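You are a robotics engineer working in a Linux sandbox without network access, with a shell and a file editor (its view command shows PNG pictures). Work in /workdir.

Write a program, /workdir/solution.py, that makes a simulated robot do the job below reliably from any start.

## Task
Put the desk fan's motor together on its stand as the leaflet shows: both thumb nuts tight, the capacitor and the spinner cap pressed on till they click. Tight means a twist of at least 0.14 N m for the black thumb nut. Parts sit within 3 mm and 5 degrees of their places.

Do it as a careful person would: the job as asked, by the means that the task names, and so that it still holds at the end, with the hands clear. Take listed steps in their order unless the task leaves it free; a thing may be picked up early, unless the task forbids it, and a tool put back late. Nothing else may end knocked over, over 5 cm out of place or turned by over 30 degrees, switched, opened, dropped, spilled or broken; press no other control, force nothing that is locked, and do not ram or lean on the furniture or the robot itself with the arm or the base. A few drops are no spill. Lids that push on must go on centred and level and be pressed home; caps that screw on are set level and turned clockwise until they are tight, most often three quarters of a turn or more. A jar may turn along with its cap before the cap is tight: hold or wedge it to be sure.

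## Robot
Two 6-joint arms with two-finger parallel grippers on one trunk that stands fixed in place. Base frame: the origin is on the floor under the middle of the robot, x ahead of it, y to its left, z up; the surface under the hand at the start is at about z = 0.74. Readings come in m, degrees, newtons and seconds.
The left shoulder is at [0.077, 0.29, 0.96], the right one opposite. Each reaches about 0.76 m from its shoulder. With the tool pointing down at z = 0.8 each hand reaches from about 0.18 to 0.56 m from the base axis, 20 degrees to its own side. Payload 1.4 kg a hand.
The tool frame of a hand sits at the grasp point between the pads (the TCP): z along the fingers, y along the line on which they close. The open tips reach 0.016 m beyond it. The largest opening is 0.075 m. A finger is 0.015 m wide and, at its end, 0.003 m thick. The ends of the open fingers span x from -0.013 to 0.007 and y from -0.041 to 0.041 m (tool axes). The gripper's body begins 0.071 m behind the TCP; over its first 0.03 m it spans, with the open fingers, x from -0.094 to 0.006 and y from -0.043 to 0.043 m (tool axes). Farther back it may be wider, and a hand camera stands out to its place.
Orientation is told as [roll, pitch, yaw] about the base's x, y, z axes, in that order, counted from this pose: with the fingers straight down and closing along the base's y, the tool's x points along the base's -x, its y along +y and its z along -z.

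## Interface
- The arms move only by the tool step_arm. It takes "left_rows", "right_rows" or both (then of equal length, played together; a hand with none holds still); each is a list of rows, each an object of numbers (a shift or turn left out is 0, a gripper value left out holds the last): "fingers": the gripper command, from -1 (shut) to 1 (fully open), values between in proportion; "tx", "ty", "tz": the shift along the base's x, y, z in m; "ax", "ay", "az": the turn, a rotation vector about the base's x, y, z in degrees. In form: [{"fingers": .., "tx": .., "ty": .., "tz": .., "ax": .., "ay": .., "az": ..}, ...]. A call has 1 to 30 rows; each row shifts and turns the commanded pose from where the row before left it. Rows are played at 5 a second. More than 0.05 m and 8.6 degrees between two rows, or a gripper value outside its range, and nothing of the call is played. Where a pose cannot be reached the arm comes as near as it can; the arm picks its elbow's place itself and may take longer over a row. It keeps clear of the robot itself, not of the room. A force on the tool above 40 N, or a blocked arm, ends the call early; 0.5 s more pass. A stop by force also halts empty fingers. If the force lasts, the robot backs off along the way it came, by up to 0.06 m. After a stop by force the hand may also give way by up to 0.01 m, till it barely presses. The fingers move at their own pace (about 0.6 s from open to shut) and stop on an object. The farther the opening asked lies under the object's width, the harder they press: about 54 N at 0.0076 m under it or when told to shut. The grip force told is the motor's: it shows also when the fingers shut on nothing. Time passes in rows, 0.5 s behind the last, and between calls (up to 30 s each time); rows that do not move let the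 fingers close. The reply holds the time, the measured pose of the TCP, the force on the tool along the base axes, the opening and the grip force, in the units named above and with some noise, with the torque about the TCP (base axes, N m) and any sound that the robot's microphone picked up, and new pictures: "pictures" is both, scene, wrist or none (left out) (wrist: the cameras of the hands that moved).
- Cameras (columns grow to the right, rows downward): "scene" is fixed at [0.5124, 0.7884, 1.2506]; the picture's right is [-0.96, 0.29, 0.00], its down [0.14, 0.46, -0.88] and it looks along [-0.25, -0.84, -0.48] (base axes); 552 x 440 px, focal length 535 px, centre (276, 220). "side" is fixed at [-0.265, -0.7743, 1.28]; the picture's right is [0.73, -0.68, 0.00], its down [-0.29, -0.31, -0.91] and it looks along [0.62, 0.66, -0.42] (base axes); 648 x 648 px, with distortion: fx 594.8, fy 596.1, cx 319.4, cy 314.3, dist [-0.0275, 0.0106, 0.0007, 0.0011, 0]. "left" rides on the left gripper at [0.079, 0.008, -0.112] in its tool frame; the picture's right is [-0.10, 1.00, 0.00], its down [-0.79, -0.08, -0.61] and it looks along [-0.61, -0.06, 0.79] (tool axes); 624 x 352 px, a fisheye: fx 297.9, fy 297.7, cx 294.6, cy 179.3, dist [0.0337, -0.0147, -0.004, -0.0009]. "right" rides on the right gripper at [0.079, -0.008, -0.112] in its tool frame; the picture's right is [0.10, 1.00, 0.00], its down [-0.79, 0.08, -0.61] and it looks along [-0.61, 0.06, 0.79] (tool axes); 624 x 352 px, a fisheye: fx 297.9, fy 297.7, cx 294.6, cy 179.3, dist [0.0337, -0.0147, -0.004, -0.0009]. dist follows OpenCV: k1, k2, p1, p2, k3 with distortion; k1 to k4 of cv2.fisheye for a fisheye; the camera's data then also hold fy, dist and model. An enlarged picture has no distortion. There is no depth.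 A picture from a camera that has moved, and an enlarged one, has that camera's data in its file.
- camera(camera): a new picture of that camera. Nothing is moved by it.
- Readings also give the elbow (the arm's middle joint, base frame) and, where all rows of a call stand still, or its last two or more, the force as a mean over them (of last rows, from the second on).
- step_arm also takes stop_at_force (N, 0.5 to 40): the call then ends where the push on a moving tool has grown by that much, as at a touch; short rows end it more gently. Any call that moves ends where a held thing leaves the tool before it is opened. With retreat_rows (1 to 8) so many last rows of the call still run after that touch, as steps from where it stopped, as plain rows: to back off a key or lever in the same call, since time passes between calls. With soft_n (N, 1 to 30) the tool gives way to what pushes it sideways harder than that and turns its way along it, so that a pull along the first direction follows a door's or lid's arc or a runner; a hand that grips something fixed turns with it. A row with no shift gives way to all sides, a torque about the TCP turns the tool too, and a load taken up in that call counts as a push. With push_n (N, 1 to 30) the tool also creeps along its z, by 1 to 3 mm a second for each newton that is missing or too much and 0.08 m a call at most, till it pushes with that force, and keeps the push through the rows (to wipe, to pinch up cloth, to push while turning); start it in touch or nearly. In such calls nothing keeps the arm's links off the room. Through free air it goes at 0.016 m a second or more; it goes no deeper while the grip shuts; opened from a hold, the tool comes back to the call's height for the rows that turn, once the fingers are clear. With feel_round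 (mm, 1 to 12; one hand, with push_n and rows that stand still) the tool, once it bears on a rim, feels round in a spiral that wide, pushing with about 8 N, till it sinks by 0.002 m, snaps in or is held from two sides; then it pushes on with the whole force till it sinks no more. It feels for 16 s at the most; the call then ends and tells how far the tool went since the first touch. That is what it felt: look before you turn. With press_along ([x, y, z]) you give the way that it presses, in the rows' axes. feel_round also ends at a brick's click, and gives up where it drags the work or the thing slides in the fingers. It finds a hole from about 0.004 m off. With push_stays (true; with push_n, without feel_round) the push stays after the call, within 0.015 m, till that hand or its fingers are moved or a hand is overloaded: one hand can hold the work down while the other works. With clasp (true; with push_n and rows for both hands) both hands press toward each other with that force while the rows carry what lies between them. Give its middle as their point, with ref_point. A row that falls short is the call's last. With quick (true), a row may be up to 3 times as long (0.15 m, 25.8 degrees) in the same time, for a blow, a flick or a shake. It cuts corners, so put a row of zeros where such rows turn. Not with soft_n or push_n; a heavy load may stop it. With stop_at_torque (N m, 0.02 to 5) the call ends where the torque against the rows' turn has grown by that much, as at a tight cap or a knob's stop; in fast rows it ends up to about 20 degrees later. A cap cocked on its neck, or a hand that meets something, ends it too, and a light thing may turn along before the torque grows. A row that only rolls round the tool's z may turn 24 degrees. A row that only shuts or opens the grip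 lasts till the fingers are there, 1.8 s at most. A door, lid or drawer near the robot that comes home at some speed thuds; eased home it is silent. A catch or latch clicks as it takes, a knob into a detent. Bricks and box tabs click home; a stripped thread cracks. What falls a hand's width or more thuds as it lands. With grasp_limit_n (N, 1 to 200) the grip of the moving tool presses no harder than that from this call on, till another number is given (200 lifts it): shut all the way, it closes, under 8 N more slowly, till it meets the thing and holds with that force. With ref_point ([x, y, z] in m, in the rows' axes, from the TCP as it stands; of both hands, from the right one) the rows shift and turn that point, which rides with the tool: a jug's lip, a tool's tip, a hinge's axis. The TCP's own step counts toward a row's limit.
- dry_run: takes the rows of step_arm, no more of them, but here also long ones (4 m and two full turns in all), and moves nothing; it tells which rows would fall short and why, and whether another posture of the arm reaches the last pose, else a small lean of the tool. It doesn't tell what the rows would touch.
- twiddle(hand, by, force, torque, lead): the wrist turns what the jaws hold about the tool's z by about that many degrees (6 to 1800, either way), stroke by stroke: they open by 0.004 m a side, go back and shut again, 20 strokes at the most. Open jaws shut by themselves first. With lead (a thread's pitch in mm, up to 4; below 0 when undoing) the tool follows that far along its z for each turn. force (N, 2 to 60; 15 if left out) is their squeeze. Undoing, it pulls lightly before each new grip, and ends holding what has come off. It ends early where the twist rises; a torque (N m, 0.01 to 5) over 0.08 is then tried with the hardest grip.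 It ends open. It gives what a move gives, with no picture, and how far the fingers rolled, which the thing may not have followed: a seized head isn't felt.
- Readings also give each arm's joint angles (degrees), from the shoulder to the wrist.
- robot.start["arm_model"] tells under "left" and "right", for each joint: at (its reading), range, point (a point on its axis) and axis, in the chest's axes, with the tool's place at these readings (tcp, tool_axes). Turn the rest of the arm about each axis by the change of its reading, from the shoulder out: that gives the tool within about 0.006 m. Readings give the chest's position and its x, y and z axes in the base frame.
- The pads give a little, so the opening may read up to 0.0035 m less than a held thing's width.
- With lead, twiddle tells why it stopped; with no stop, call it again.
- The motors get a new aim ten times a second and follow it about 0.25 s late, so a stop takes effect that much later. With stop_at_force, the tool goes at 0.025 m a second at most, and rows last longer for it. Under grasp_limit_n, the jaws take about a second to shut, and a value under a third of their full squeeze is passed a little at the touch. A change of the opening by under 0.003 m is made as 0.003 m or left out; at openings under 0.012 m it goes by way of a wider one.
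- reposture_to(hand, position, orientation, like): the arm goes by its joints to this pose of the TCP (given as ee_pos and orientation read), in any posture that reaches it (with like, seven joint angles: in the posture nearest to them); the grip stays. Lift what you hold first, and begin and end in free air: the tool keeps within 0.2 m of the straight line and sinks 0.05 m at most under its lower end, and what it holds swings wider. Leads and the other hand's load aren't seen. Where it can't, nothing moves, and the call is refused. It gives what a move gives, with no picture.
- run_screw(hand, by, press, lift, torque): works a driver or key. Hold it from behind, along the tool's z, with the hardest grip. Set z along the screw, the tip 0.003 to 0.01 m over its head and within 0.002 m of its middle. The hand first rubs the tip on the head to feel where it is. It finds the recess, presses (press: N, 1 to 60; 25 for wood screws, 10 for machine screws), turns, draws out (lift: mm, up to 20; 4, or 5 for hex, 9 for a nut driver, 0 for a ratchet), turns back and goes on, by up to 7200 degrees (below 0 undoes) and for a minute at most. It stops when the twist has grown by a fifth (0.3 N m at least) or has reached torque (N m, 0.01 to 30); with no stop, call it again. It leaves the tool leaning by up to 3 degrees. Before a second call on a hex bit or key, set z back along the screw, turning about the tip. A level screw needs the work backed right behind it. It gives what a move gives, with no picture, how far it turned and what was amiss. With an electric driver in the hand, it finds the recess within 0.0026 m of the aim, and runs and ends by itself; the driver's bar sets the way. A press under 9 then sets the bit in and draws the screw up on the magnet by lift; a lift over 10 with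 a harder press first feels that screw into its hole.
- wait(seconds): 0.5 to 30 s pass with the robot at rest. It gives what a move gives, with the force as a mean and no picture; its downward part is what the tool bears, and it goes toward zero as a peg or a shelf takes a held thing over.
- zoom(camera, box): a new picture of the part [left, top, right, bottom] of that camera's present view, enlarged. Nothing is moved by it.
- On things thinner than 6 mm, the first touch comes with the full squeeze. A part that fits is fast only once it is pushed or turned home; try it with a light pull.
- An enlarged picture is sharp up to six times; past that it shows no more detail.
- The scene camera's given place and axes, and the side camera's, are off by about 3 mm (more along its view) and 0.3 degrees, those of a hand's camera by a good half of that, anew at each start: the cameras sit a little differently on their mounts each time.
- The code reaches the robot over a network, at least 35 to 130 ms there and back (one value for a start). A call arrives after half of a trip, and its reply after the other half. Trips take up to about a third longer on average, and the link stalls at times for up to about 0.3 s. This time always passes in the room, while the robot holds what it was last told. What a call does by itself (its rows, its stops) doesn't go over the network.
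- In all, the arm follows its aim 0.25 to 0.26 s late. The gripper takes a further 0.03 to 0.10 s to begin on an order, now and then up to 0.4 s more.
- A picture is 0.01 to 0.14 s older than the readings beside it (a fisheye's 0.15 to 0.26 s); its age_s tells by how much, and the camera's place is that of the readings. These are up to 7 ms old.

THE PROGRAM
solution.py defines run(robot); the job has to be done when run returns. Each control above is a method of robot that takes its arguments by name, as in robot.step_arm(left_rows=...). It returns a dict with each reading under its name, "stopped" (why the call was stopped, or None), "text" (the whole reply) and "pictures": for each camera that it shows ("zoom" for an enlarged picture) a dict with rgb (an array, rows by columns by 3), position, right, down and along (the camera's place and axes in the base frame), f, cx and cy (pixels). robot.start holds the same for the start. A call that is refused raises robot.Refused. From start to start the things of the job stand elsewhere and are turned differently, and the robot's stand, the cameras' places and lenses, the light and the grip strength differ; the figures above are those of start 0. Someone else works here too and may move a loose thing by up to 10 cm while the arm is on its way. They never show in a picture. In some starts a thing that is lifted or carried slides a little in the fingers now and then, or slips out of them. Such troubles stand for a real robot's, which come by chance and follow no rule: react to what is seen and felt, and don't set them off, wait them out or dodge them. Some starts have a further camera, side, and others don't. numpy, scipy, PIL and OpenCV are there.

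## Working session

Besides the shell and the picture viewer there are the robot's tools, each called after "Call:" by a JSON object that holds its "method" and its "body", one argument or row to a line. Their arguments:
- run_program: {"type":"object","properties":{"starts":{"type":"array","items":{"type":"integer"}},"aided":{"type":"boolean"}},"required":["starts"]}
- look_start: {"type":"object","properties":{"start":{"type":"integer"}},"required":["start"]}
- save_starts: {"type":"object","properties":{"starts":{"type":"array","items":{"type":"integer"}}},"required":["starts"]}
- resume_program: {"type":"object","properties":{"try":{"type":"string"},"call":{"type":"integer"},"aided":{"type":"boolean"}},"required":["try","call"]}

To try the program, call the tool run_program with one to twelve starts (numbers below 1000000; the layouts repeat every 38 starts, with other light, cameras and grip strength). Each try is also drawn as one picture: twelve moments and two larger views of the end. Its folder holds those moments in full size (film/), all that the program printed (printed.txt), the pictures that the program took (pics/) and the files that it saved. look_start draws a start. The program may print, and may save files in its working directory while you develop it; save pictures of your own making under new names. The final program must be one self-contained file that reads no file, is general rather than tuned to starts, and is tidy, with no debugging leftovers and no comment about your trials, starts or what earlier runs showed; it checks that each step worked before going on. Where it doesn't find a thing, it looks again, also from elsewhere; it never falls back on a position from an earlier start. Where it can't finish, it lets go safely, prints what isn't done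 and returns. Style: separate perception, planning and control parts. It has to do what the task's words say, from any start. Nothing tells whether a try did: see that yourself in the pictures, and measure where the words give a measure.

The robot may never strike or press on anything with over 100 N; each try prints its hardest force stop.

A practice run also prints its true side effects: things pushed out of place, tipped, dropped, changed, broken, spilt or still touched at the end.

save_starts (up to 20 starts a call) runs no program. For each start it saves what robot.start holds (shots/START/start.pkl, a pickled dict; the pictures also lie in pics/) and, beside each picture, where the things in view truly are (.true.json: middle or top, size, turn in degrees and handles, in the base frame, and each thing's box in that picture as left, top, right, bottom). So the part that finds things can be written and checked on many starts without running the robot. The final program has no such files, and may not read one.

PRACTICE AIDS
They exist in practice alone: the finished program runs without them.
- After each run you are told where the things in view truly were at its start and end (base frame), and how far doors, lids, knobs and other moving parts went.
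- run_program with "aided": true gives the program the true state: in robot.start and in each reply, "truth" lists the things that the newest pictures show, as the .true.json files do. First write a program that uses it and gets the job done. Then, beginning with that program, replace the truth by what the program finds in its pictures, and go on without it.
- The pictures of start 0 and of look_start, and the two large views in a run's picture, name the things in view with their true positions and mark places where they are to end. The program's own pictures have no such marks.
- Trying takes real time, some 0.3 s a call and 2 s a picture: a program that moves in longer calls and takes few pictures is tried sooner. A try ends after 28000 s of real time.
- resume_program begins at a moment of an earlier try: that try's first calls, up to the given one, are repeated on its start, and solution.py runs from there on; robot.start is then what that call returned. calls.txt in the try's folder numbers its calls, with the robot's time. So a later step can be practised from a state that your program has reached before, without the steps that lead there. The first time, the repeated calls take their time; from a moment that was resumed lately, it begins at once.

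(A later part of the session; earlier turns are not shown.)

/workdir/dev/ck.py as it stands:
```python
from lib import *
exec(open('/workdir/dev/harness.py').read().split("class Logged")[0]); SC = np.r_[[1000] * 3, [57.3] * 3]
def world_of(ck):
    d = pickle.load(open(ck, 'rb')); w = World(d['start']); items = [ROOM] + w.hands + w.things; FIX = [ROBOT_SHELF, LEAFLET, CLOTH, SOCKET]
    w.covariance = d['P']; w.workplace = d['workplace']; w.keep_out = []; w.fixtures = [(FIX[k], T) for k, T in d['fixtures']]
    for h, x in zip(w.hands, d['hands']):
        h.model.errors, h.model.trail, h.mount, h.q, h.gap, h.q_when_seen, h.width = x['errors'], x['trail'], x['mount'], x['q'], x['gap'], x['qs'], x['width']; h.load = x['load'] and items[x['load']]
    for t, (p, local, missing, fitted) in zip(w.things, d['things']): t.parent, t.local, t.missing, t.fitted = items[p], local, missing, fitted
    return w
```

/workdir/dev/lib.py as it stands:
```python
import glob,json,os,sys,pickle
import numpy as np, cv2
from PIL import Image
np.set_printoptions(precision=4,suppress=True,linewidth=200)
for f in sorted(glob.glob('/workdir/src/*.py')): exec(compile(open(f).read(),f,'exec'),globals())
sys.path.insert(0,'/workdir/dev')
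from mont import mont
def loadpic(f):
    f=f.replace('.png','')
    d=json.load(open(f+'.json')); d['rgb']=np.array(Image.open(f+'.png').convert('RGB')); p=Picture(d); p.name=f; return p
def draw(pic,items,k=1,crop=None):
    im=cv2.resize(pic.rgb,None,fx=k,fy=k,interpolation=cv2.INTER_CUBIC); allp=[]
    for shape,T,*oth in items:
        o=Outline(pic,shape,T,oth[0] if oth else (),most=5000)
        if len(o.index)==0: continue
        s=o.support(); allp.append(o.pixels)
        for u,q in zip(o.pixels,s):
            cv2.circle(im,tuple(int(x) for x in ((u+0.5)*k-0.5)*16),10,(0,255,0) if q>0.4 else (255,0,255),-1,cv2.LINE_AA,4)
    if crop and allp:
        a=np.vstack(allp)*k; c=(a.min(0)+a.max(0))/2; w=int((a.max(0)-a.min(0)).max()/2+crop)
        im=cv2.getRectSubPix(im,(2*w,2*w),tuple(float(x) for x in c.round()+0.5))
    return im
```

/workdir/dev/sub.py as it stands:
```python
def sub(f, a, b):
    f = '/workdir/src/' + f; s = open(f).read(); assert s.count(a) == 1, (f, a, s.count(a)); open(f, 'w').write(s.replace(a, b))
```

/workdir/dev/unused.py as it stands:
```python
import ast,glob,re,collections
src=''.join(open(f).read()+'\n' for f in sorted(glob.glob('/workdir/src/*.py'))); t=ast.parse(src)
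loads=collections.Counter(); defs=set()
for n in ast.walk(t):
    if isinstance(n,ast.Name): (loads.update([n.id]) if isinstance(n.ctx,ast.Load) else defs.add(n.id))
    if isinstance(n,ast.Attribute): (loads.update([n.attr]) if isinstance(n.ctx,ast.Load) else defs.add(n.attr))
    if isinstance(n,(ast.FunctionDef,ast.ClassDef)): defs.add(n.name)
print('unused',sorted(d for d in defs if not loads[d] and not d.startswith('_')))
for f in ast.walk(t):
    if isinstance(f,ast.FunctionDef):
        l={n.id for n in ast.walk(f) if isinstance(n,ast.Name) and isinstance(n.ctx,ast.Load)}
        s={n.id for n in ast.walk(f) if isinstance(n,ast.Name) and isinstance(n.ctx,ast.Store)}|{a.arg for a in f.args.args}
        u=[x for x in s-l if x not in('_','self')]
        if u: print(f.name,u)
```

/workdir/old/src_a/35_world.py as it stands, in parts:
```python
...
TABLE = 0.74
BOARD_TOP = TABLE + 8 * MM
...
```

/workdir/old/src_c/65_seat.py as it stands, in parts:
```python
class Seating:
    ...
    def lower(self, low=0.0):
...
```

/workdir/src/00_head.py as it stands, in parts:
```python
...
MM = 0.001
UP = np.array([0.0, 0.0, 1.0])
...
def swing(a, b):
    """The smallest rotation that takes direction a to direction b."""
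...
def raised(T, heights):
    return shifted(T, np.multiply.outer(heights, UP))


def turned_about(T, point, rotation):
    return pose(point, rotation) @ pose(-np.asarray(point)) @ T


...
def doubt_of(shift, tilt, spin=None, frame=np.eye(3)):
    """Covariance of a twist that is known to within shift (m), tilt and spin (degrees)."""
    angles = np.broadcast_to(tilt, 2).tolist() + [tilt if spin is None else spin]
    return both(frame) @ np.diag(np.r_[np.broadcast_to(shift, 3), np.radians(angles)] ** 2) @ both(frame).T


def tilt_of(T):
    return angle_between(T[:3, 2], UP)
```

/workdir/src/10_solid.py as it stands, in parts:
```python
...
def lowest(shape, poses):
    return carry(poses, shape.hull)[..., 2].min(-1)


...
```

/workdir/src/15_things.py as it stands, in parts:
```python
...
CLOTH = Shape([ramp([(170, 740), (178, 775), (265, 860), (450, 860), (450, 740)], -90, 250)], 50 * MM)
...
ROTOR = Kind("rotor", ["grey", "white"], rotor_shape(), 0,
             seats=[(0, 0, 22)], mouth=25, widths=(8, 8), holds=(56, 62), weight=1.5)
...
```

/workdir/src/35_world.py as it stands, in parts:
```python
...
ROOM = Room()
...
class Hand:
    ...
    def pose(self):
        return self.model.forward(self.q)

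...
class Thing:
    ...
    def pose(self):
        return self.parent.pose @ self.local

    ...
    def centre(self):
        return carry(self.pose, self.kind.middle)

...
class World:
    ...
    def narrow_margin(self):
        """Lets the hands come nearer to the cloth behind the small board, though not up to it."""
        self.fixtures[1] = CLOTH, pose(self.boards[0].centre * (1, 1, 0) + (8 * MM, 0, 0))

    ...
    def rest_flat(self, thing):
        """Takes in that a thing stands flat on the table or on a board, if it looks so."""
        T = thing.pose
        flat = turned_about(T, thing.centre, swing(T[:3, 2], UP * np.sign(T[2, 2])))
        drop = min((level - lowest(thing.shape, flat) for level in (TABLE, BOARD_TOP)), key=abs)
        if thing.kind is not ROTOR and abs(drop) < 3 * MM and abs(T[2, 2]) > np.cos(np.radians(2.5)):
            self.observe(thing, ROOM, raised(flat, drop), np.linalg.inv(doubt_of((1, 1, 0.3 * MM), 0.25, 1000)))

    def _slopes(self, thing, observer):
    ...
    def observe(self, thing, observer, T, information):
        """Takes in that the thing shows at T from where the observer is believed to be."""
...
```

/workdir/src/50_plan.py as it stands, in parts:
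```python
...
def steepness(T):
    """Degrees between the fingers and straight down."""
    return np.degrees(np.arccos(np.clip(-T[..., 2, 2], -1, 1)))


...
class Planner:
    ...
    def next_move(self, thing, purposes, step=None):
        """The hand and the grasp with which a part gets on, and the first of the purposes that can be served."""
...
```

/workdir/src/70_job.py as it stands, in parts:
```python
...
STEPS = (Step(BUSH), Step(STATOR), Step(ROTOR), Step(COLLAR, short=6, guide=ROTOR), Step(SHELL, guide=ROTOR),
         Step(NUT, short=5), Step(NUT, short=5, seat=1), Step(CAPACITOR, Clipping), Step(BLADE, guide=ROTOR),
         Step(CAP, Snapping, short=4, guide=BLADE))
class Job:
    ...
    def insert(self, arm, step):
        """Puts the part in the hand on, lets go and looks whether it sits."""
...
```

Call:
{"method": "resume_program", "body": {
  "try": "042_start488",
  "call": 193
}}

```text
start 488: the program ran to its end; ended at 515 s after 41 calls; force stops 0; side effects: none; picture: runs/045_start488/film.png
truly, at the start (base frame, m): blue motor stand middle [0.528, -0.064, 0.783], turned 24.0 degrees; bronze bush middle [0.554, 0.113, 0.756], turned -59.0 degrees; wound stator middle [0.369, -0.318, 0.765], turned 55.0 degrees; rotor with its shaft middle [0.555, 0.175, 0.804], turned -90.0 degrees; red fibre collar middle [0.513, 0.11, 0.753], turned -31.0 degrees; front motor shell middle [0.328, -0.413, 0.755], turned 4.0 degrees; teal fan blade middle [0.529, -0.476, 0.761], turned -32.0 degrees; black thumb nut middle [0.368, 0.254, 0.748], turned 72.0 degrees; black thumb nut middle [0.408, 0.156, 0.754], turned 137.0 degrees; yellow run capacitor middle [0.344, 0.162, 0.755], turned 42.0 degrees; white spinner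 cap middle [0.404, 0.199, 0.758], turned 37.0 degrees; large fan parts board middle [0.47, -0.388, 0.744], turned -83.0 degrees; small fan parts board middle [0.46, 0.175, 0.752], turned -90.0 degrees; fan motor leaflet middle [0.75, -0.14, 0.873], turned -89.0 degrees
truly, at the end (base frame, m): blue motor stand middle [0.397, 0.002, 0.783], turned 8.0 degrees; bronze bush middle [0.384, -0.001, 0.766], turned -130.0 degrees; wound stator middle [0.385, -0.001, 0.786], turned 98.0 degrees; rotor with its shaft middle [0.384, 0.0, 0.814], turned 131.0 degrees; red fibre collar middle [0.384, -0.001, 0.8], turned -56.0 degrees; front motor shell middle [0.328, -0.413, 0.755], turned 4.0 degrees; teal fan blade middle [0.529, -0.476, 0.761], turned -32.0 degrees; black thumb nut middle [0.368, 0.254, 0.748], turned 71.0 degrees; black thumb nut middle [0.408, 0.156, 0.754], turned 137.0 degrees; yellow run capacitor middle [0.345, 0.162, 0.755], turned 152.0 degrees; white spinner cap middle [0.404, 0.199, 0.758], turned 37.0 degrees; large fan parts board middle [0.47, -0.388, 0.744], turned -83.0 degrees; mug middle [0.12, -0.76, 0.847], turned 110.0 degrees; small fan parts board middle [0.461, 0.175, 0.752], turned -90.0 degrees
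left ['shell', 'thumb nut', 'thumb nut', 'capacitor', 'fan blade', 'spinner cap']
calls 215 sim 515.1 real 603 cpu 28
```

```bash
cd /workdir; sleep 420; wc -l /tmp/plan3.txt; grep -c . /tmp/plan3.txt; grep "FAIL\|LOOP\|NARROWED\|NODRAG\|Error\|{" /tmp/plan3.txt | cut -c1-260
```

```text
76 /tmp/plan3.txt
76
21/1 drag 125mm -30d l25 site 84>7.5| bush:{rotor L17[55/35]}U14S2(9s) stat:S1 roto:T7[45/45] coll:S3 shel:S2 nut:S0a142/24 nut:U11S1a98/12 capa:U8S1 blad:S1 cap:S1
21/2 drag 126mm -30d l25 site 82>6.7| bush:{rotor L17[55/35]}U15S2(11s) stat:S1 roto:T7[45/45] coll:S3 shel:S1 nut:S0a142/24 nut:U10S1a98/12 capa:U8S1 blad:S1 cap:S1
```

```bash
cd /workdir; grep "^27/\|^37/\|^22/\|^25/\|^26/" /tmp/plan3.txt | cut -c1-230; cd dev; cat > /tmp/t27.py <<'E'
import sys; sys.path.insert(0,'/workdir/dev')
from ck import *
w = world_of('/workdir/runs/042_start483/ck_3.pkl'); P = Planner(w); t = w.parts[3]
w.fixtures[1], w.fixtures[2] = w.fixtures[2], w.fixtures[1]; assert w.fixtures[1][0] is CLOTH
print(t.centre*1000)
for z in (743.5, 745.5, 747):
    t.local = raised(t.local, z/1000 - t.centre[2]); keep = list(w.fixtures)
    for k in range(2):
        mv = P.next_move(t, ["seat", "on its foot", "seat at a slant", "on its side", "as it is"], STEPS[3])
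        print(z, k, mv and (mv[2], 'steep %.0f w %.0f' % (steepness(mv[1].pose), mv[1].width*1000)))
        w.narrow_margin()
    w.fixtures = keep
E
OMP_NUM_THREADS=1 python3 /tmp/t27.py; python3 unused.py; awk 'length>120{print FILENAME": "FNR}' ../src/*.py
```

```text
22/1 drag 150mm 0d l25 site 99>8.3| bush:S7 stat:S1 roto:S2 coll:S2 shel:S3 nut:S0a98/12 nut:S0a128/24 capa:U8S1 blad:S2 cap:S0
25/1 drag 87mm 0d l5 site 7>0.3| bush:S2 stat:S0 roto:S0 coll:S1 shel:S1 nut:S0a120/0 nut:S0a82/0 capa:U7S0 blad:S1 cap:S0
26/1 drag 129mm 0d l5 site 23>0.1| bush:S2 stat:S0 roto:S0 coll:S1 shel:S1 nut:S0a120/0 nut:S0a135/0 capa:U9S1 blad:S1 cap:S3
27/1 drag 176mm 30d l5 site 50>0.8| bush:S2 stat:S0 roto:S0 coll:U10S1 shel:S1 nut:S0a112/0 nut:S0a142/24 capa:U8S1 blad:S1 cap:S0
37/1 drag 153mm 75d l20 site 60>0.8| bush:S2 stat:S1 roto:S0 coll:S1 shel:S1 nut:S0a105/12 nut:U9S0a98/0 capa:U8S0 blad:S1 cap:S0
22/2 drag 152mm 0d l30 site 107>9.7| bush:S7 stat:S1 roto:S2 coll:S2 shel:S3 nut:S1a98/12 nut:S0a128/24 capa:U8S1 blad:S2 cap:S0
25/2 drag 86mm 0d l5 site 7>0.3| bush:S2 stat:S0 roto:S0 coll:S1 shel:S1 nut:S0a120/0 nut:S0a82/0 capa:U7S0 blad:S1 cap:S0
26/2 drag 126mm 0d l5 site 22>0.1| bush:S2 stat:S0 roto:S0 coll:S1 shel:S1 nut:S0a120/0 nut:S0a135/0 capa:U9S1 blad:S1 cap:S2
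27/2 drag 174mm 30d l5 site 49>0.7| bush:S2 stat:S0 roto:S0 coll:U10S1 shel:S1 nut:S1a112/0 nut:S0a142/24 capa:U8S1 blad:S1 cap:S0
37/2 drag 153mm 75d l15 site 59>0.8| bush:S2 stat:S1 roto:S0 coll:S1 shel:S1 nut:S0a105/12 nut:U10S0a98/0 capa:U8S0 blad:S1 cap:S0
[615.46 368.05 743.51]
743.5 0 None
743.5 1 None
745.5 0 None
745.5 1 ('on its foot', 'steep 40 w 14')
747 0 None
747 1 ('on its foot', 'steep 40 w 14')
unused []
slopes ['point']
enter ['attempt']
```

```bash
cd /workdir; sed -n '/MOUNT 3/,$p' runs/042_start483/dev.txt | grep -v "step \|glide" | cut -c1-200 | head -50; grep -n "def doubt_of" -A12 src/00_head.py
```

```text
[160 361] MOUNT 3 collar
[160 361] >inspect collar
[160 361] >gaze [615.46 368.05 743.51] 0.2 () ([998.37  56.45   7.98] [-998.37  -56.45   -7.98]) None
[161 367] <gaze left cpu 0.4
[162 367] identify collar score 0.85 share 1.00 tilt 90 [615.97 365.45 745.59] t 2.5
[162 367] match collar score 0.86 share 1.00 inn [ 0.49 -2.59  2.14  4.59  0.69 -0.03] sd [ 3.15  1.52  3.2  19.61  2.47  2.19] chi 4 t 0.8
[163 367] match small board score 0.92 share 0.26 inn [ 1.28 -1.12 -0.92 -0.04  0.1  -0.25] sd [0.84 0.75 0.66 0.15 0.16 0.17] chi 8 t 0.1
[163 367] <inspect None cpu 4.2
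[163 367] SITS collar False [184.28 392.39 -56.19] tilt 90.1 []
[163 367] >next_move collar (seat on its foot seat at a slant on its side as it is) Step
[163 367] <next_move None cpu 2.3
[163 367] >part_in_the_way collar
[163 367] >next_move collar (on its foot on its side as it is)
[163 367] <next_move None cpu 1.9
[163 367] >next_move collar (on its foot on its side as it is)
[163 367] <next_move None cpu 2.3
[163 367] >next_move collar (on its foot on its side as it is)
[163 367] <next_move None cpu 2.3
[163 367] <part_in_the_way None cpu 6.5
[163 367] RECOVER Setback('there is no way to grip the collar') make_room < fetch < mount < persist
[163 367] >rise 0.015
[165 382] <rise None cpu 0.1
[165 382] MOUNT 3 collar
[165 382] >inspect collar
[165 382] >gaze [615.12 367.65 745.41] 0.2 () ([998.43  56.08  -0.88] [-998.43  -56.08    0.88]) None
[166 384] <gaze left cpu 0.1
[167 384] identify collar score 0.84 share 1.00 tilt 90 [614.81 368.45 745.97] t 2.4
[167 384] match collar score 0.85 share 1.00 inn [-0.21  0.79  0.46 -1.99 -0.02 -0.06] sd [ 1.65  1.25  1.8  19.15  2.35  2.09] chi 0 t 0.8
[168 384] match small board score 0.92 share 0.31 inn [ 0.2   0.2  -0.02  0.06  0.01 -0.01] sd [0.61 0.62 0.53 0.14 0.15 0.15] chi 0 t 0.1
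[168 384] <inspect None cpu 3.8
[168 384] SITS collar False [184.1  392.75 -56.07] tilt 90.2 []
[168 384] >next_move collar (seat on its foot seat at a slant on its side as it is) Step
[168 384] <next_move None cpu 2.6
[168 384] >part_in_the_way collar
[168 384] >next_move collar (on its foot on its side as it is)
[168 384] <next_move None cpu 2.0
[168 384] >next_move collar (on its foot on its side as it is)
[168 384] <next_move None cpu 2.0
[168 384] >next_move collar (on its foot on its side as it is)
[168 384] <next_move None cpu 2.0
[168 384] <part_in_the_way None cpu 6.0
[168 384] RECOVER Setback('there is no way to grip the collar') make_room < fetch < mount < persist
[168 384] >rise 0.015
[169 398] <rise None cpu 0.1
[169 398] MOUNT 3 collar
[169 398] >inspect collar
[169 398] >gaze [614.97 368.05 745.53] 0.2 () ([998.48  54.99  -2.93] [-998.48  -54.99    2.93]) None
[170 399] <gaze left cpu 0.2
[171 399] identify collar score 0.83 share 1.00 tilt 90 [614.19 368.29 745.31] t 2.4
[171 399] match collar score 0.85 share 1.00 inn [-0.75  0.24 -0.26  2.59  0.19  0.12] sd [ 1.41  1.07  1.5  18.85  2.33  2.09] chi 1 t 0.7
138:def doubt_of(shift, tilt, spin=None, frame=np.eye(3)):
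139-    """Covariance of a twist that is known to within shift (m), tilt and spin (degrees)."""
140-    angles = np.broadcast_to(tilt, 2).tolist() + [tilt if spin is None else spin]
141-    return both(frame) @ np.diag(np.r_[np.broadcast_to(shift, 3), np.radians(angles)] ** 2) @ both(frame).T
142-
143-
144-def tilt_of(T):
145-    return angle_between(T[:3, 2], UP)
```

```bash
cd /workdir; cat > /tmp/ed.py <<'E'
import sys; sys.path.insert(0,'/workdir/dev')
from sub import sub
sub('35_world.py', '''        """Takes in that a thing stands flat on the table or on a board, if it looks so."""
        T = thing.pose
        flat = turned_about(T, thing.centre, swing(T[:3, 2], UP * np.sign(T[2, 2])))
        drop = min((level - lowest(thing.shape, flat) for level in (TABLE, BOARD_TOP)), key=abs)
        if thing.kind is not ROTOR and abs(drop) < 3 * MM and abs(T[2, 2]) > np.cos(np.radians(2.5)):
            self.observe(thing, ROOM, raised(flat, drop), np.linalg.inv(doubt_of((1, 1, 0.3 * MM), 0.25, 1000)))
''', '''        """Takes in that a thing stands flat on the table or on a board, if it looks so, and never lies lower."""
        T = thing.pose
        flat, sunk = turned_about(T, thing.centre, swing(T[:3, 2], UP * np.sign(T[2, 2]))), TABLE - lowest(thing.shape, T)
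        drop = min((level - lowest(thing.shape, flat) for level in (TABLE, BOARD_TOP)), key=abs)
        if thing.kind is not ROTOR and abs(drop) < 3 * MM and abs(T[2, 2]) > np.cos(np.radians(2.5)):
            self.observe(thing, ROOM, raised(flat, drop), np.linalg.inv(doubt_of((1, 1, 0.3 * MM), 0.25, 1000)))
        elif thing.kind.tumbles and sunk > 0.7 * MM:
            self.observe(thing, ROOM, raised(T, sunk), np.linalg.inv(doubt_of((1, 1, 0.7 * MM), 1000)))
'''.replace('''        flat, sunk = turned_about(T, thing.centre, swing(T[:3, 2], UP * np.sign(T[2, 2]))), TABLE - lowest(thing.shape, T)
''','''        flat = turned_about(T, thing.centre, swing(T[:3, 2], UP * np.sign(T[2, 2])))
''').replace('''        T = thing.pose
''','''        T, sunk = thing.pose, TABLE - lowest(thing.shape, thing.pose)
'''))
E
python3 /tmp/ed.py; grep -n "def rest_flat" -A12 src/35_world.py; cat >> /tmp/t27.py <<'E'
t.local = raised(t.local, 0.7455 - t.centre[2]); w.rest_flat(t); print(t.centre*1000, tilt_of(t.pose), w.hands[0].pose[:3,3])
E
cd dev; OMP_NUM_THREADS=1 python3 /tmp/t27.py; cat ../src/65_seat.py
```

```text
158:    def rest_flat(self, thing):
159-        """Takes in that a thing stands flat on the table or on a board, if it looks so, and never lies lower."""
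160-        T, sunk = thing.pose, TABLE - lowest(thing.shape, thing.pose)
161-        flat = turned_about(T, thing.centre, swing(T[:3, 2], UP * np.sign(T[2, 2])))
162-        drop = min((level - lowest(thing.shape, flat) for level in (TABLE, BOARD_TOP)), key=abs)
163-        if thing.kind is not ROTOR and abs(drop) < 3 * MM and abs(T[2, 2]) > np.cos(np.radians(2.5)):
164-            self.observe(thing, ROOM, raised(flat, drop), np.linalg.inv(doubt_of((1, 1, 0.3 * MM), 0.25, 1000)))
165-        elif thing.kind.tumbles and sunk > 0.7 * MM:
166-            self.observe(thing, ROOM, raised(T, sunk), np.linalg.inv(doubt_of((1, 1, 0.7 * MM), 1000)))
167-
168-    def _slopes(self, thing, observer):
169-        point = thing.pose[:3, 3]
170-        return thing.slopes(point) - observer.slopes(point)
[615.46 368.05 743.51]
743.5 0 None
743.5 1 None
745.5 0 None
745.5 1 ('on its foot', 'steep 40 w 14')
747 0 None
747 1 ('on its foot', 'steep 40 w 14')
[614.1  367.82 747.02] 89.52899810279496 [0.37 0.01 0.89]
class Seating:
    """Brings the part in a hand down to its seat on the stand, or to so far short of it."""

    STIRS_ON_THE_MOUTH = ((4.4 * MM, 0, 0.9), (5 * MM, 3, 1.5))
    STIRS_FARTHER_IN = ((1.5 * MM, 4, 0.9), (4 * MM, 1, 1.2))

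    def __init__(self, arm, eyes, placed, short, guide):
        """placed is the part's pose on the stand; the guide is the part, if any, onto which it goes first."""
        self.arm, self.eyes, self.placed, self.short, self.guide = arm, eyes, placed, short, guide
        self.world, self.stand, self.hand, self.thing = eyes.world, eyes.world.stand, arm.hand, arm.hand.load
        self.mouth = self.thing.kind.mouth

    def goal(self, height):
        """The tool's pose with the part at this height over its seat."""
        T = raised(self.placed, height)
        if self.guide:
            origin, axis = self.guide.local[:3, 3], self.guide.local[:3, 2]
            level = carry(self.guide.local, self.guide.shape.hull)[:, 2].max()
            aside = (origin + axis * (level - origin[2]) / axis[2]) * (1, 1, 0)
            T = shifted(T, aside * np.clip(2 * height / self.mouth - 0.5, 0, 1))
        return self.stand.pose @ T @ inverse(self.thing.local)

    def offset(self):
        """Of the part's middle from its place, in the stand's axes."""
        return carry(inverse(self.stand.pose), self.thing.centre) - carry(self.placed, self.thing.kind.middle)

    def height(self):
        return self.offset()[2]

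    def look(self):
        self.eyes.watch_load(self.hand)
        self.eyes.watch_stand(self.hand)
        if self.guide:
            self.world.loosen(self.guide, doubt_of(0.3 * MM, 0.7, 3))
            self.eyes.measure(self.hand, self.guide)

    def stir(self, widest, rocking, push):
        """Rubs the part on what it has met, in a spiral, rocking it by so many degrees. Tells whether it sank."""
        height, steps = self.height() - 0.5 * MM, np.arange(27)
        T, pivot = self.goal(height), carry(self.stand.pose @ raised(self.placed, height), self.thing.kind.middle)
        spiral = np.linspace(0.2, 1, 27) * widest * np.exp(1j * (0.8 * steps + self.eyes.random.uniform(0, 7)))
        cone = np.radians(rocking) * np.minimum(np.minimum(steps + 1, 26 - steps) / 3, 1) * np.exp(0.55j * steps)
        poses = [shifted(turned_about(T, pivot, turn((lean.real, lean.imag, 0))), (shift.real, shift.imag, 0))
                 for shift, lean in zip(spiral, cone)]
        postures, last = self.hand.model.solve(np.array(poses)), self.arm.postures(raised(T, -1.5 * MM))
        self.arm.play([*postures[self.hand.chain.slack(postures) > 0], last], push=push)
        return self.height() < max(height - MM, self.short + 2 * MM)

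    def sink(self):
        """Lowers the part as far as it is to go; tells whether it got there."""
        while self.height() > self.short + 2 * MM:
            before = self.height()
            step = (4 if before > self.mouth - 4 * MM else 14) * MM
            target = max(min(before - step, self.mouth - 2.5 * MM), self.short - MM)
            self.arm.glide(self.goal(target), 6 * MM, push=1.0)
            if self.height() > max(target + 0.25 * (before - target - 5 * MM), self.short) + 2 * MM:
                stirs = self.STIRS_ON_THE_MOUTH if self.height() > self.mouth - 4 * MM else self.STIRS_FARTHER_IN
                if not any(self.stir(*stir) for stir in stirs):
                    return False
        return True

    def enter(self, attempt):
        """Goes in from just over the mouth; tells whether the part is home."""
        self.arm.glide(self.goal(self.mouth + 3 * MM), 6 * MM)
        self.arm.settle(self.goal(self.mouth + 3 * MM), 1.0 * MM, self.thing.local[:3, 3], 0.4)
        return self.sink()

    def run(self):
        """Tells whether the part has gone on."""
        self.arm.travel(self.goal(self.mouth + 14 * MM))
        for attempt in range(6):
            self.look()
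            way_back = self.goal(self.mouth + 8 * MM)
            if self.arm.planner.strain(self.hand, way_back, 0.5) == np.inf:
                raise Blocked("the way back would be out of reach")
            if self.enter(attempt):
                return True
            self.arm.glide(way_back, 6 * MM, push=0.0)
        return False


class Snapping(Seating):
    """Sets a part on and presses it till it clicks."""

    def press(self):
        q = self.arm.postures(self.goal(self.height()))
        self.arm.heard = ""
        for newtons in (6, 11, 15, 19, 23, 27, 32):
            self.arm.press(q, newtons)
            if "snap" in self.arm.heard or "click" in self.arm.heard:
                return True
        self.arm.relax()
        return False

    def enter(self, attempt):
        return super().enter(attempt) and self.press()


class Clipping(Snapping):
    """Tips the capacitor into its clip, one corner first, draws it against two walls and sets it upright there."""

    DOWN = ((10, 2, 2, 1, 1), (8, 2, 2, 1, 1), (6, 2, 2, 1, 1))
    UPRIGHT = ((6.5, 0, 0, 1, 1), (6.5, -2, -2, 1, 1), (6, -2, -2, 1, 1), (6, -2, -2, 1, 0.6), (6, -2, -2, 1, 0.3),
               (6, -2, -1.5, 1, 0), (5, -2, -1, 0.7, 0), (5, -2, -1, 0.4, 0), (4, -2, -1, 0.2, 0), (4, -1.5, -1, 0, 0))

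    def tipped(self, corner, steps):
        """The tool's poses for steps of height, x and y (mm) and the shares of the leans toward x and y."""
        (sx, sy), axes, poses = corner, self.stand.pose[:3, :3], []
        for height, x, y, lean_x, lean_y in steps:
            foot = carry(self.stand.pose, self.placed[:3, 3] + height * MM * UP)
            lean = turn(axes @ np.radians([5 * sy * lean_y, -10 * sx * lean_x, 0]))
            poses.append(shifted(turned_about(self.goal(height * MM), foot, lean), axes @ (sx * x, sy * y, 0) * MM))
        return np.array(poses)

    def corners(self):
        """The corners of the clip into which the hand has room to tip the capacitor; the best first."""
        planner, costs = self.arm.planner, {}
        for corner in itertools.product((1, -1), repeat=2):
            poses = self.tipped(corner, self.DOWN + self.UPRIGHT)
            room = gaps(poses, bare_hand(self.hand.gap), planner.obstacles(), 5 * MM).min()
            costs[corner] = planner.strain(self.hand, poses).max() / 10 - room / MM
        enough = max(min(costs.values()) + 0.5, 0)
        return [corner for corner in sorted(costs, key=costs.get) if costs[corner] < min(enough, 3)]

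    def enter(self, attempt):
        arm, corners = self.arm, self.corners()
        if not corners:
            raise Unsure("there is no room for the hand at the clip")
        corner = corners[attempt % len(corners)]
        over = self.tipped(corner, [(13, 2, 2, 1, 1)])[0]
        arm.glide(over, 4 * MM)
        arm.settle(over, 1.2 * MM, self.thing.local[:3, 3], 0.4)
        arm.play(arm.postures(self.tipped(corner, self.DOWN)), push=0.8)
        pull = self.stand.pose[:3, :3] @ (-1.2 * corner[0], -1.0 * corner[1], -1.5)
        arm.play(arm.postures(self.tipped(corner, self.UPRIGHT)), push=pull)
        arm.glide(self.goal(2 * MM), 3 * MM, push=2.5)
        caught = np.linalg.norm(self.offset()[:2]) < (3.5 + 0.2 * attempt) * MM
        return caught and self.height() < (5.5 + 0.4 * attempt) * MM and self.press()


class Screwing:
    """Runs a thumb nut down its stud with light strokes, and then tightens it with a firm grip."""

    OPENING, PITCH, START = 28 * MM, 0.8 * MM, 5 * MM
    SLIP, ENOUGH, TIGHT = 0.085, 0.19, 0.24

    def __init__(self, arm, eyes, nut, seat, first, degrees):
        """A stroke begins at the tool's pose first, on the stand, and turns by these degrees."""
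        self.arm, self.eyes, self.nut, self.seat, self.first, self.degrees = arm, eyes, nut, seat, first, degrees
        self.world, self.hand = eyes.world, arm.hand

    def height(self):
        return (self.nut.local - self.seat)[2, 3]

    def arc(self, step):
        """The tool's poses along a stroke, about so many degrees apart."""
        rotations = turns(UP, -np.radians(np.linspace(0, self.degrees, 1 + round(self.degrees / step))))
        return self.world.stand.pose @ raised(turned_about(self.first, self.seat[:3, 3], rotations), self.height())

    def look(self):
        self.eyes.watch_stand(self.hand)
        self.world.loosen(self.nut, doubt_of((0.1 * MM, 0.1 * MM, 0.7 * MM), 0.5))
        return self.eyes.measure(self.hand, self.nut)

    def grip(self, newtons):
        self.arm.shut(newtons)
        if not NUT.widths[0] - 5 * MM < self.hand.gap < NUT.widths[0] + 3 * MM:
            raise Setback("the fingers have missed the nut")

    def go_back(self, arc):
        self.arm.open(self.OPENING)
        self.arm.play(self.arm.postures(arc[-2::-1]), quick=True)

    def run_down(self, depth):
        """Turns the nut by so much of its thread, or till it is down and the fingers slip on it, which it tells."""
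        advance = self.PITCH * self.degrees / 360
        for _ in range(int(np.ceil(depth / advance))):
            self.grip(15)
            self.arm.play(self.arm.postures(self.arc(12)[1:]), push=0.7, quick=True)
            slipping = self.arm.moment[2] > self.SLIP
            self.nut.local = raised(self.nut.local, -np.clip(self.height(), 0, advance))
            self.go_back(self.arc(15))
            if slipping:
                return True
        return False

    def tighten(self):
        """Turns by small steps till the nut bears the torque; gives the greatest one that it has borne."""
        arm, most = self.arm, 0.0
        for stroke in range(5):
            self.grip(200)
            arc = self.arc(6)
            for k in range(1, len(arc) - stroke % 3):
                arm.glide(arc[k], push=0.3)
                wound_up = STIFFNESS[5] * (abs(arm.aim[5] - self.hand.q[5]) - 2 * STICKING[5])
                most = max(most, min(arm.moment[2], wound_up))
                if most >= self.TIGHT:
                    break
            arm.relax()
            if most >= (self.TIGHT if stroke < 2 else self.ENOUGH):
                break
            self.go_back(arc[:k + 1])
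        arm.open(self.OPENING)
        return most

    def run(self):
        """Tells whether the nut is tight."""
        arm = self.arm
        arm.travel(raised(self.arc(15)[0], APPROACH), self.OPENING)
        self.look()
        arm.glide(self.arc(15)[0], 6 * MM)
        for _ in range(8):
            arm.settle(self.arc(15)[0], 1.0 * MM)
            depth = self.height()
            if (self.run_down(min(depth, 1.6 * MM)) or depth < 1.6 * MM) and self.tighten() >= self.ENOUGH:
                return True
            self.look()
        return False
```

```bash
cd /workdir; cat src/00_head.py src/10_solid.py; head -12 src/15_things.py
```

```text
"""Puts the desk fan's motor together on its stand, in the order of the leaflet.

The parts of the program, from top to bottom:
  geometry    rotations and rigid poses (4 x 4 matrices, metres)
  shapes      the stand, the parts and the hand as convex solids with round holes
  perception  finds the parts by colour and fits their shapes to the edges in the pictures
  arm model   kinematics, and the error of the readings as learnt from the pictures
  planning    chooses views, grasps and paths that are in reach and clear
  control     moves the arms and takes the pictures
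  the job     the steps of the leaflet, each checked before the next
"""
import functools
import itertools

import cv2
import numpy as np
from scipy.spatial import ConvexHull
from scipy.spatial.transform import Rotation

MM = 0.001
UP = np.array([0.0, 0.0, 1.0])
TABLE = 0.74
BOARD_TOP = TABLE + 8 * MM


# ======================================================================================
# Geometry
# ======================================================================================

def unit(v):
    v = np.asarray(v, float)
    return v / np.maximum(np.linalg.norm(v, axis=-1, keepdims=True), 1e-12)


def turn(vector):
    """Rotation matrix of a rotation vector in radians."""
    return cv2.Rodrigues(np.asarray(vector, float).reshape(3, 1))[0]


def turns(axis, radians):
    """Rotation matrices about one unit axis, for an array of angles."""
    cross = np.cross(np.eye(3), axis)
    radians = np.asarray(radians, float)[..., None, None]
    return np.eye(3) + np.sin(radians) * cross + (1 - np.cos(radians)) * (cross @ cross)


def turn_vector(rotation):
    return Rotation.from_matrix(rotation).as_rotvec()


def about(axis, degrees):
    return turn(unit(axis) * np.radians(degrees))


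def yawed(degrees):
    return about(UP, degrees)


def swing(a, b):
    """The smallest rotation that takes direction a to direction b."""
    a, b = unit(a), unit(b)
    axis = np.cross(a, b)
    if np.linalg.norm(axis) < 1e-9:
        axis = np.cross(a, np.eye(3)[np.argmin(np.abs(a))])
    return about(axis, angle_between(a, b))


def angle_between(a, b):
    return float(np.degrees(np.arccos(np.clip(unit(a) @ unit(b), -1, 1))))


def heading(v):
    return float(np.degrees(np.arctan2(v[1], v[0])))


def wrap(degrees, period=360.0):
    return (degrees + period / 2) % period - period / 2


def distance_to_line(points, a, b):
    """Of points from the stretch between a and b."""
    share = np.clip(np.sum((points - a) * (b - a), -1) / np.sum((b - a) ** 2, -1), 0, 1)
    return np.linalg.norm(points - a - share[..., None] * (b - a), axis=-1)


def pose(position=(0, 0, 0), rotation=None):
    """One pose, or a stack of them."""
    position, rotation = np.asarray(position, float), np.eye(3) if rotation is None else np.asarray(rotation)
    out = np.zeros(np.broadcast_shapes(position.shape[:-1], rotation.shape[:-2]) + (4, 4))
    out[..., :3, :3], out[..., :3, 3], out[..., 3, 3] = rotation, position, 1
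    return out


def inverse(T):
    back = np.swapaxes(T[..., :3, :3], -1, -2)
    return pose(-np.einsum("...ij,...j->...i", back, T[..., :3, 3]), back)


def carry(T, points):
    """Points (or one point) moved by a pose, or by each pose of a stack."""
    points = np.asarray(points, float)
    origin = T[..., None, :3, 3] if points.ndim > 1 else T[..., :3, 3]
    return points @ np.swapaxes(T[..., :3, :3], -1, -2) + origin


def shifted(T, shift):
    return pose(T[..., :3, 3] + shift, T[..., :3, :3])


def raised(T, heights):
    return shifted(T, np.multiply.outer(heights, UP))


def turned_about(T, point, rotation):
    return pose(point, rotation) @ pose(-np.asarray(point)) @ T


def nudged(T, twist):
    """T shifted by twist[:3] and turned about its own origin by twist[3:]."""
    return pose(T[:3, 3] + twist[:3], turn(twist[3:]) @ T[:3, :3])


def twist_between(A, B):
    """The twist with nudged(A, twist) == B."""
    return np.r_[B[:3, 3] - A[:3, 3], turn_vector(B[:3, :3] @ A[:3, :3].T)]


def lever(offset):
    """Turns a twist into that of a point at this offset."""
    return np.block([[np.eye(3), np.cross(offset, np.eye(3))], [np.zeros((3, 3)), np.eye(3)]])


def both(rotation):
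    """Rotates both halves of a twist."""
    return np.kron(np.eye(2), rotation)


def doubt_of(shift, tilt, spin=None, frame=np.eye(3)):
    """Covariance of a twist that is known to within shift (m), tilt and spin (degrees)."""
    angles = np.broadcast_to(tilt, 2).tolist() + [tilt if spin is None else spin]
    return both(frame) @ np.diag(np.r_[np.broadcast_to(shift, 3), np.radians(angles)] ** 2) @ both(frame).T


def tilt_of(T):
    return angle_between(T[:3, 2], UP)
# ======================================================================================
# Shapes
# ======================================================================================

class Solid:
    """A convex body, given by points in mm, with round holes (x, y, radius) along z.

    It keeps points on its edges with the normals of the two faces that meet there. An edge
    shows in a picture where it is sharp or where it lies on the outline. A solid of weight 0
    only hides what is behind it. A sheet has no edges but the line through its points.
    """

    def __init__(self, points, holes=(), weight=1.0, spacing=1.5, sheet=False):
        points = np.asarray(points, float) * MM
        hull = ConvexHull(points)
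        self.corners = points[hull.vertices]
        self.planes = hull.equations[np.unique(hull.equations.round(6) + 0.0, axis=0, return_index=True)[1]]
        self.holes = np.array(holes, float).reshape(-1, 3) * MM
        self.centre = (points.min(0) + points.max(0)) / 2
        self.half = points.max(0) - self.centre
        self.radius = np.linalg.norm(points - self.centre, axis=1).max()
        normals = hull.equations[:, :3]
        lines = []
        for face, (triangle, neighbours) in enumerate(zip(hull.simplices, hull.neighbors)):
            for k, other in enumerate(neighbours):
                if other > face and normals[face] @ normals[other] < 1 - 1e-8:
                    lines.append((points[triangle[k - 1]], points[triangle[k - 2]], normals[face], normals[other]))
        if sheet:
            lines = [(a, b, UP, -UP) for a, b in zip(points, points[1:])]
        for x, y, r in self.holes:
            count = int(np.clip(r / MM * 6, 20, 60))
            for side, z in ((1, points[:, 2].max()), (-1, points[:, 2].min())):
                rim = ring(r * (1 + 3.3 / count ** 2), z, x, y, count)
                for a, b in zip(rim, np.roll(rim, 1, axis=0)):
                    lines.append((a, b, side * UP, unit([x, y, z] - (a + b) / 2)))
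        rows = []
        for a, b, first, second in lines:
            length = np.linalg.norm(b - a)
            count = int(np.ceil(length / (spacing * MM)))
            rows += [np.r_[a + (b - a) * (k + 0.5) / count, (b - a) / length, first, second, weight * length / count]
                     for k in range(count)]
        self.edges = np.array(rows).reshape(-1, 13)

    def blocks(self, points, eye):
        """Whether the body stands between each point and the eye."""
        rays = eye - points
        lengths = np.linalg.norm(rays, axis=1)
        rays = rays / lengths[:, None]
        result = np.zeros(len(points), bool)
        near = np.flatnonzero(np.linalg.norm(np.cross(self.centre - points, rays), axis=1) < self.radius)
        if len(near) == 0:
            return result
        start, rays = points[near], rays[near]
        slope = rays @ self.planes[:, :3].T
        height = start @ self.planes[:, :3].T + self.planes[:, 3] + 0.08 * MM
        reach = -height / np.where(np.abs(slope) < 1e-9, 1e-9, slope)
        enter = np.maximum(np.where(slope < -1e-9, reach, -np.inf).max(1), 0.0)
        leave = np.minimum(np.where(slope >= -1e-9, reach, np.inf).min(1), lengths[near])
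        hit = leave > enter
        leave = np.where(hit, leave, enter)
        for x, y, r in self.holes:
            ends = [np.linalg.norm((start + rays * t[:, None])[:, :2] - (x, y), axis=1) for t in (enter, leave)]
            hit &= np.maximum(*ends) > r + 0.08 * MM
        result[near] = hit
        return result

    def distance(self, points):
        """A lower bound of each point's distance from the body; negative inside."""
        result = (points @ self.planes[:, :3].T + self.planes[:, 3]).max(1)
        for x, y, r in self.holes[self.holes[:, 2] > 10 * MM]:
            result = np.maximum(result, r - np.hypot(points[:, 0] - x, points[:, 1] - y))
        return result


class Shape:
    """A rigid thing made of solids. Its probes are the points that stand for it in tests of clearance."""

    def __init__(self, solids, probe_spacing=3 * MM):
        self.solids = list(solids)
        self.corners = np.vstack([s.corners for s in self.solids])
        self.centre = (self.corners.min(0) + self.corners.max(0)) / 2
        self.radius = np.linalg.norm(self.corners - self.centre, axis=1).max()
        self.hull = self.corners[ConvexHull(self.corners).vertices]
        edges = np.vstack([s.edges for s in self.solids])
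        self.probes = edges[np.unique(np.round(edges[:, :3] / probe_spacing), axis=0, return_index=True)[1], :3]
        edges = edges[edges[:, 12] > 0]
        self.points, self.tangents = edges[:, 0:3], edges[:, 3:6]
        self.first, self.second, self.lengths = edges[:, 6:9], edges[:, 9:12], edges[:, 12]
        self.sharp = np.einsum("ij,ij->i", self.first, self.second) < 0.75

    def blocks(self, points, eye):
        hidden = np.zeros(len(points), bool)
        for solid in self.solids:
            free = np.flatnonzero(~hidden)
            hidden[free] = solid.blocks(points[free], eye)
        return hidden

    def distance(self, points, most):
        """Each point's distance from the shape, as far as it is less than most."""
        result = np.full(len(points), most)
        near = np.flatnonzero(np.linalg.norm(points - self.centre, axis=1) < self.radius + most)
        for solid in self.solids if len(near) else []:
            index = near[np.all(np.abs(points[near] - solid.centre) < solid.half + most, axis=1)]
            result[index] = np.minimum(result[index], solid.distance(points[index]))
        return result

    def edges_seen_from(self, eye):
        """Indices of the edge points that show from the eye (given in the shape's own frame)."""
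        rays = eye - self.points
        first = np.einsum("ij,ij->i", rays, self.first) > 0
        second = np.einsum("ij,ij->i", rays, self.second) > 0
        index = np.flatnonzero((first != second) | (self.sharp & first))
        return index[~self.blocks(self.points[index], eye)]


def lowest(shape, poses):
    return carry(poses, shape.hull)[..., 2].min(-1)


def ring(radius, z, x=0.0, y=0.0, count=36):
    angles = (np.arange(count) + 0.5) * 2 * np.pi / count
    return np.c_[x + radius * np.cos(angles), y + radius * np.sin(angles), np.full(count, z)]


def lathe(profile, x=0.0, y=0.0, bore=0.0, count=36, **options):
    """A round solid from (radius, z) pairs."""
    points = np.vstack([ring(r * (1 + 3.3 / count ** 2), z, x, y, count) for r, z in profile])
    return Solid(points, [(x, y, bore)] if bore else (), **options)


def cylinder(radius, bottom, top, x=0.0, y=0.0, **options):
    return lathe([(radius, bottom), (radius, top)], x, y, **options)


def box(xs, ys, zs, **options):
    return Solid(list(itertools.product(xs, ys, zs)), **options)


def ramp(section, low, high):
    """A solid that only stands in the way, from its (x, z) section and its ends in y."""
    return Solid([(x, y, z) for x, z in section for y in (low, high)], weight=0, spacing=50)


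def slab(half, corner, bottom, top, **options):
    """A square plate with rounded corners."""
    spots = itertools.product((corner - half, half - corner), repeat=2)
    return Solid(np.vstack([ring(corner * 1.008, z, x, y, 24) for x, y in spots for z in (bottom, top)]), **options)


def rounded_box(xs, ys, zs, radius, **options):
    ball = np.vstack([ring(np.cos(a), np.sin(a), count=12) for a in np.radians(np.arange(-75, 76, 30))])
    ball = radius * ball / np.abs(ball).max(0)
    spots = itertools.product(*[(low + radius, high - radius) for low, high in (xs, ys, zs)])
    return Solid(np.vstack([ball + spot for spot in spots]), **options)
def corner_spots(half=25.5):
    return list(itertools.product((half, -half), repeat=2))


def stand_shape():
    """The stand, seen from the motor's axis on the table; x points to the capacitor's clip."""
    solids = [rounded_box((-60, 85), (-55, 55), (2, 14), 2.7), slab(31.05, 4.7, 14, 17.45),
              cylinder(12, 17.45, 24.9, bore=7.9, count=48)]
    solids += [cylinder(5.15, 17.45, 37, x, y) for x, y in corner_spots()]
    tip = [(2.4 * np.cos(a), 84.2 + 2.4 * np.sin(a)) for a in np.radians([0, 20, 40, 60, 80])]
    for s in (1, -1):
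        solids += [lathe([(2.4, 37)] + tip, 25.5 * s, 25.5 * s, count=24),
```

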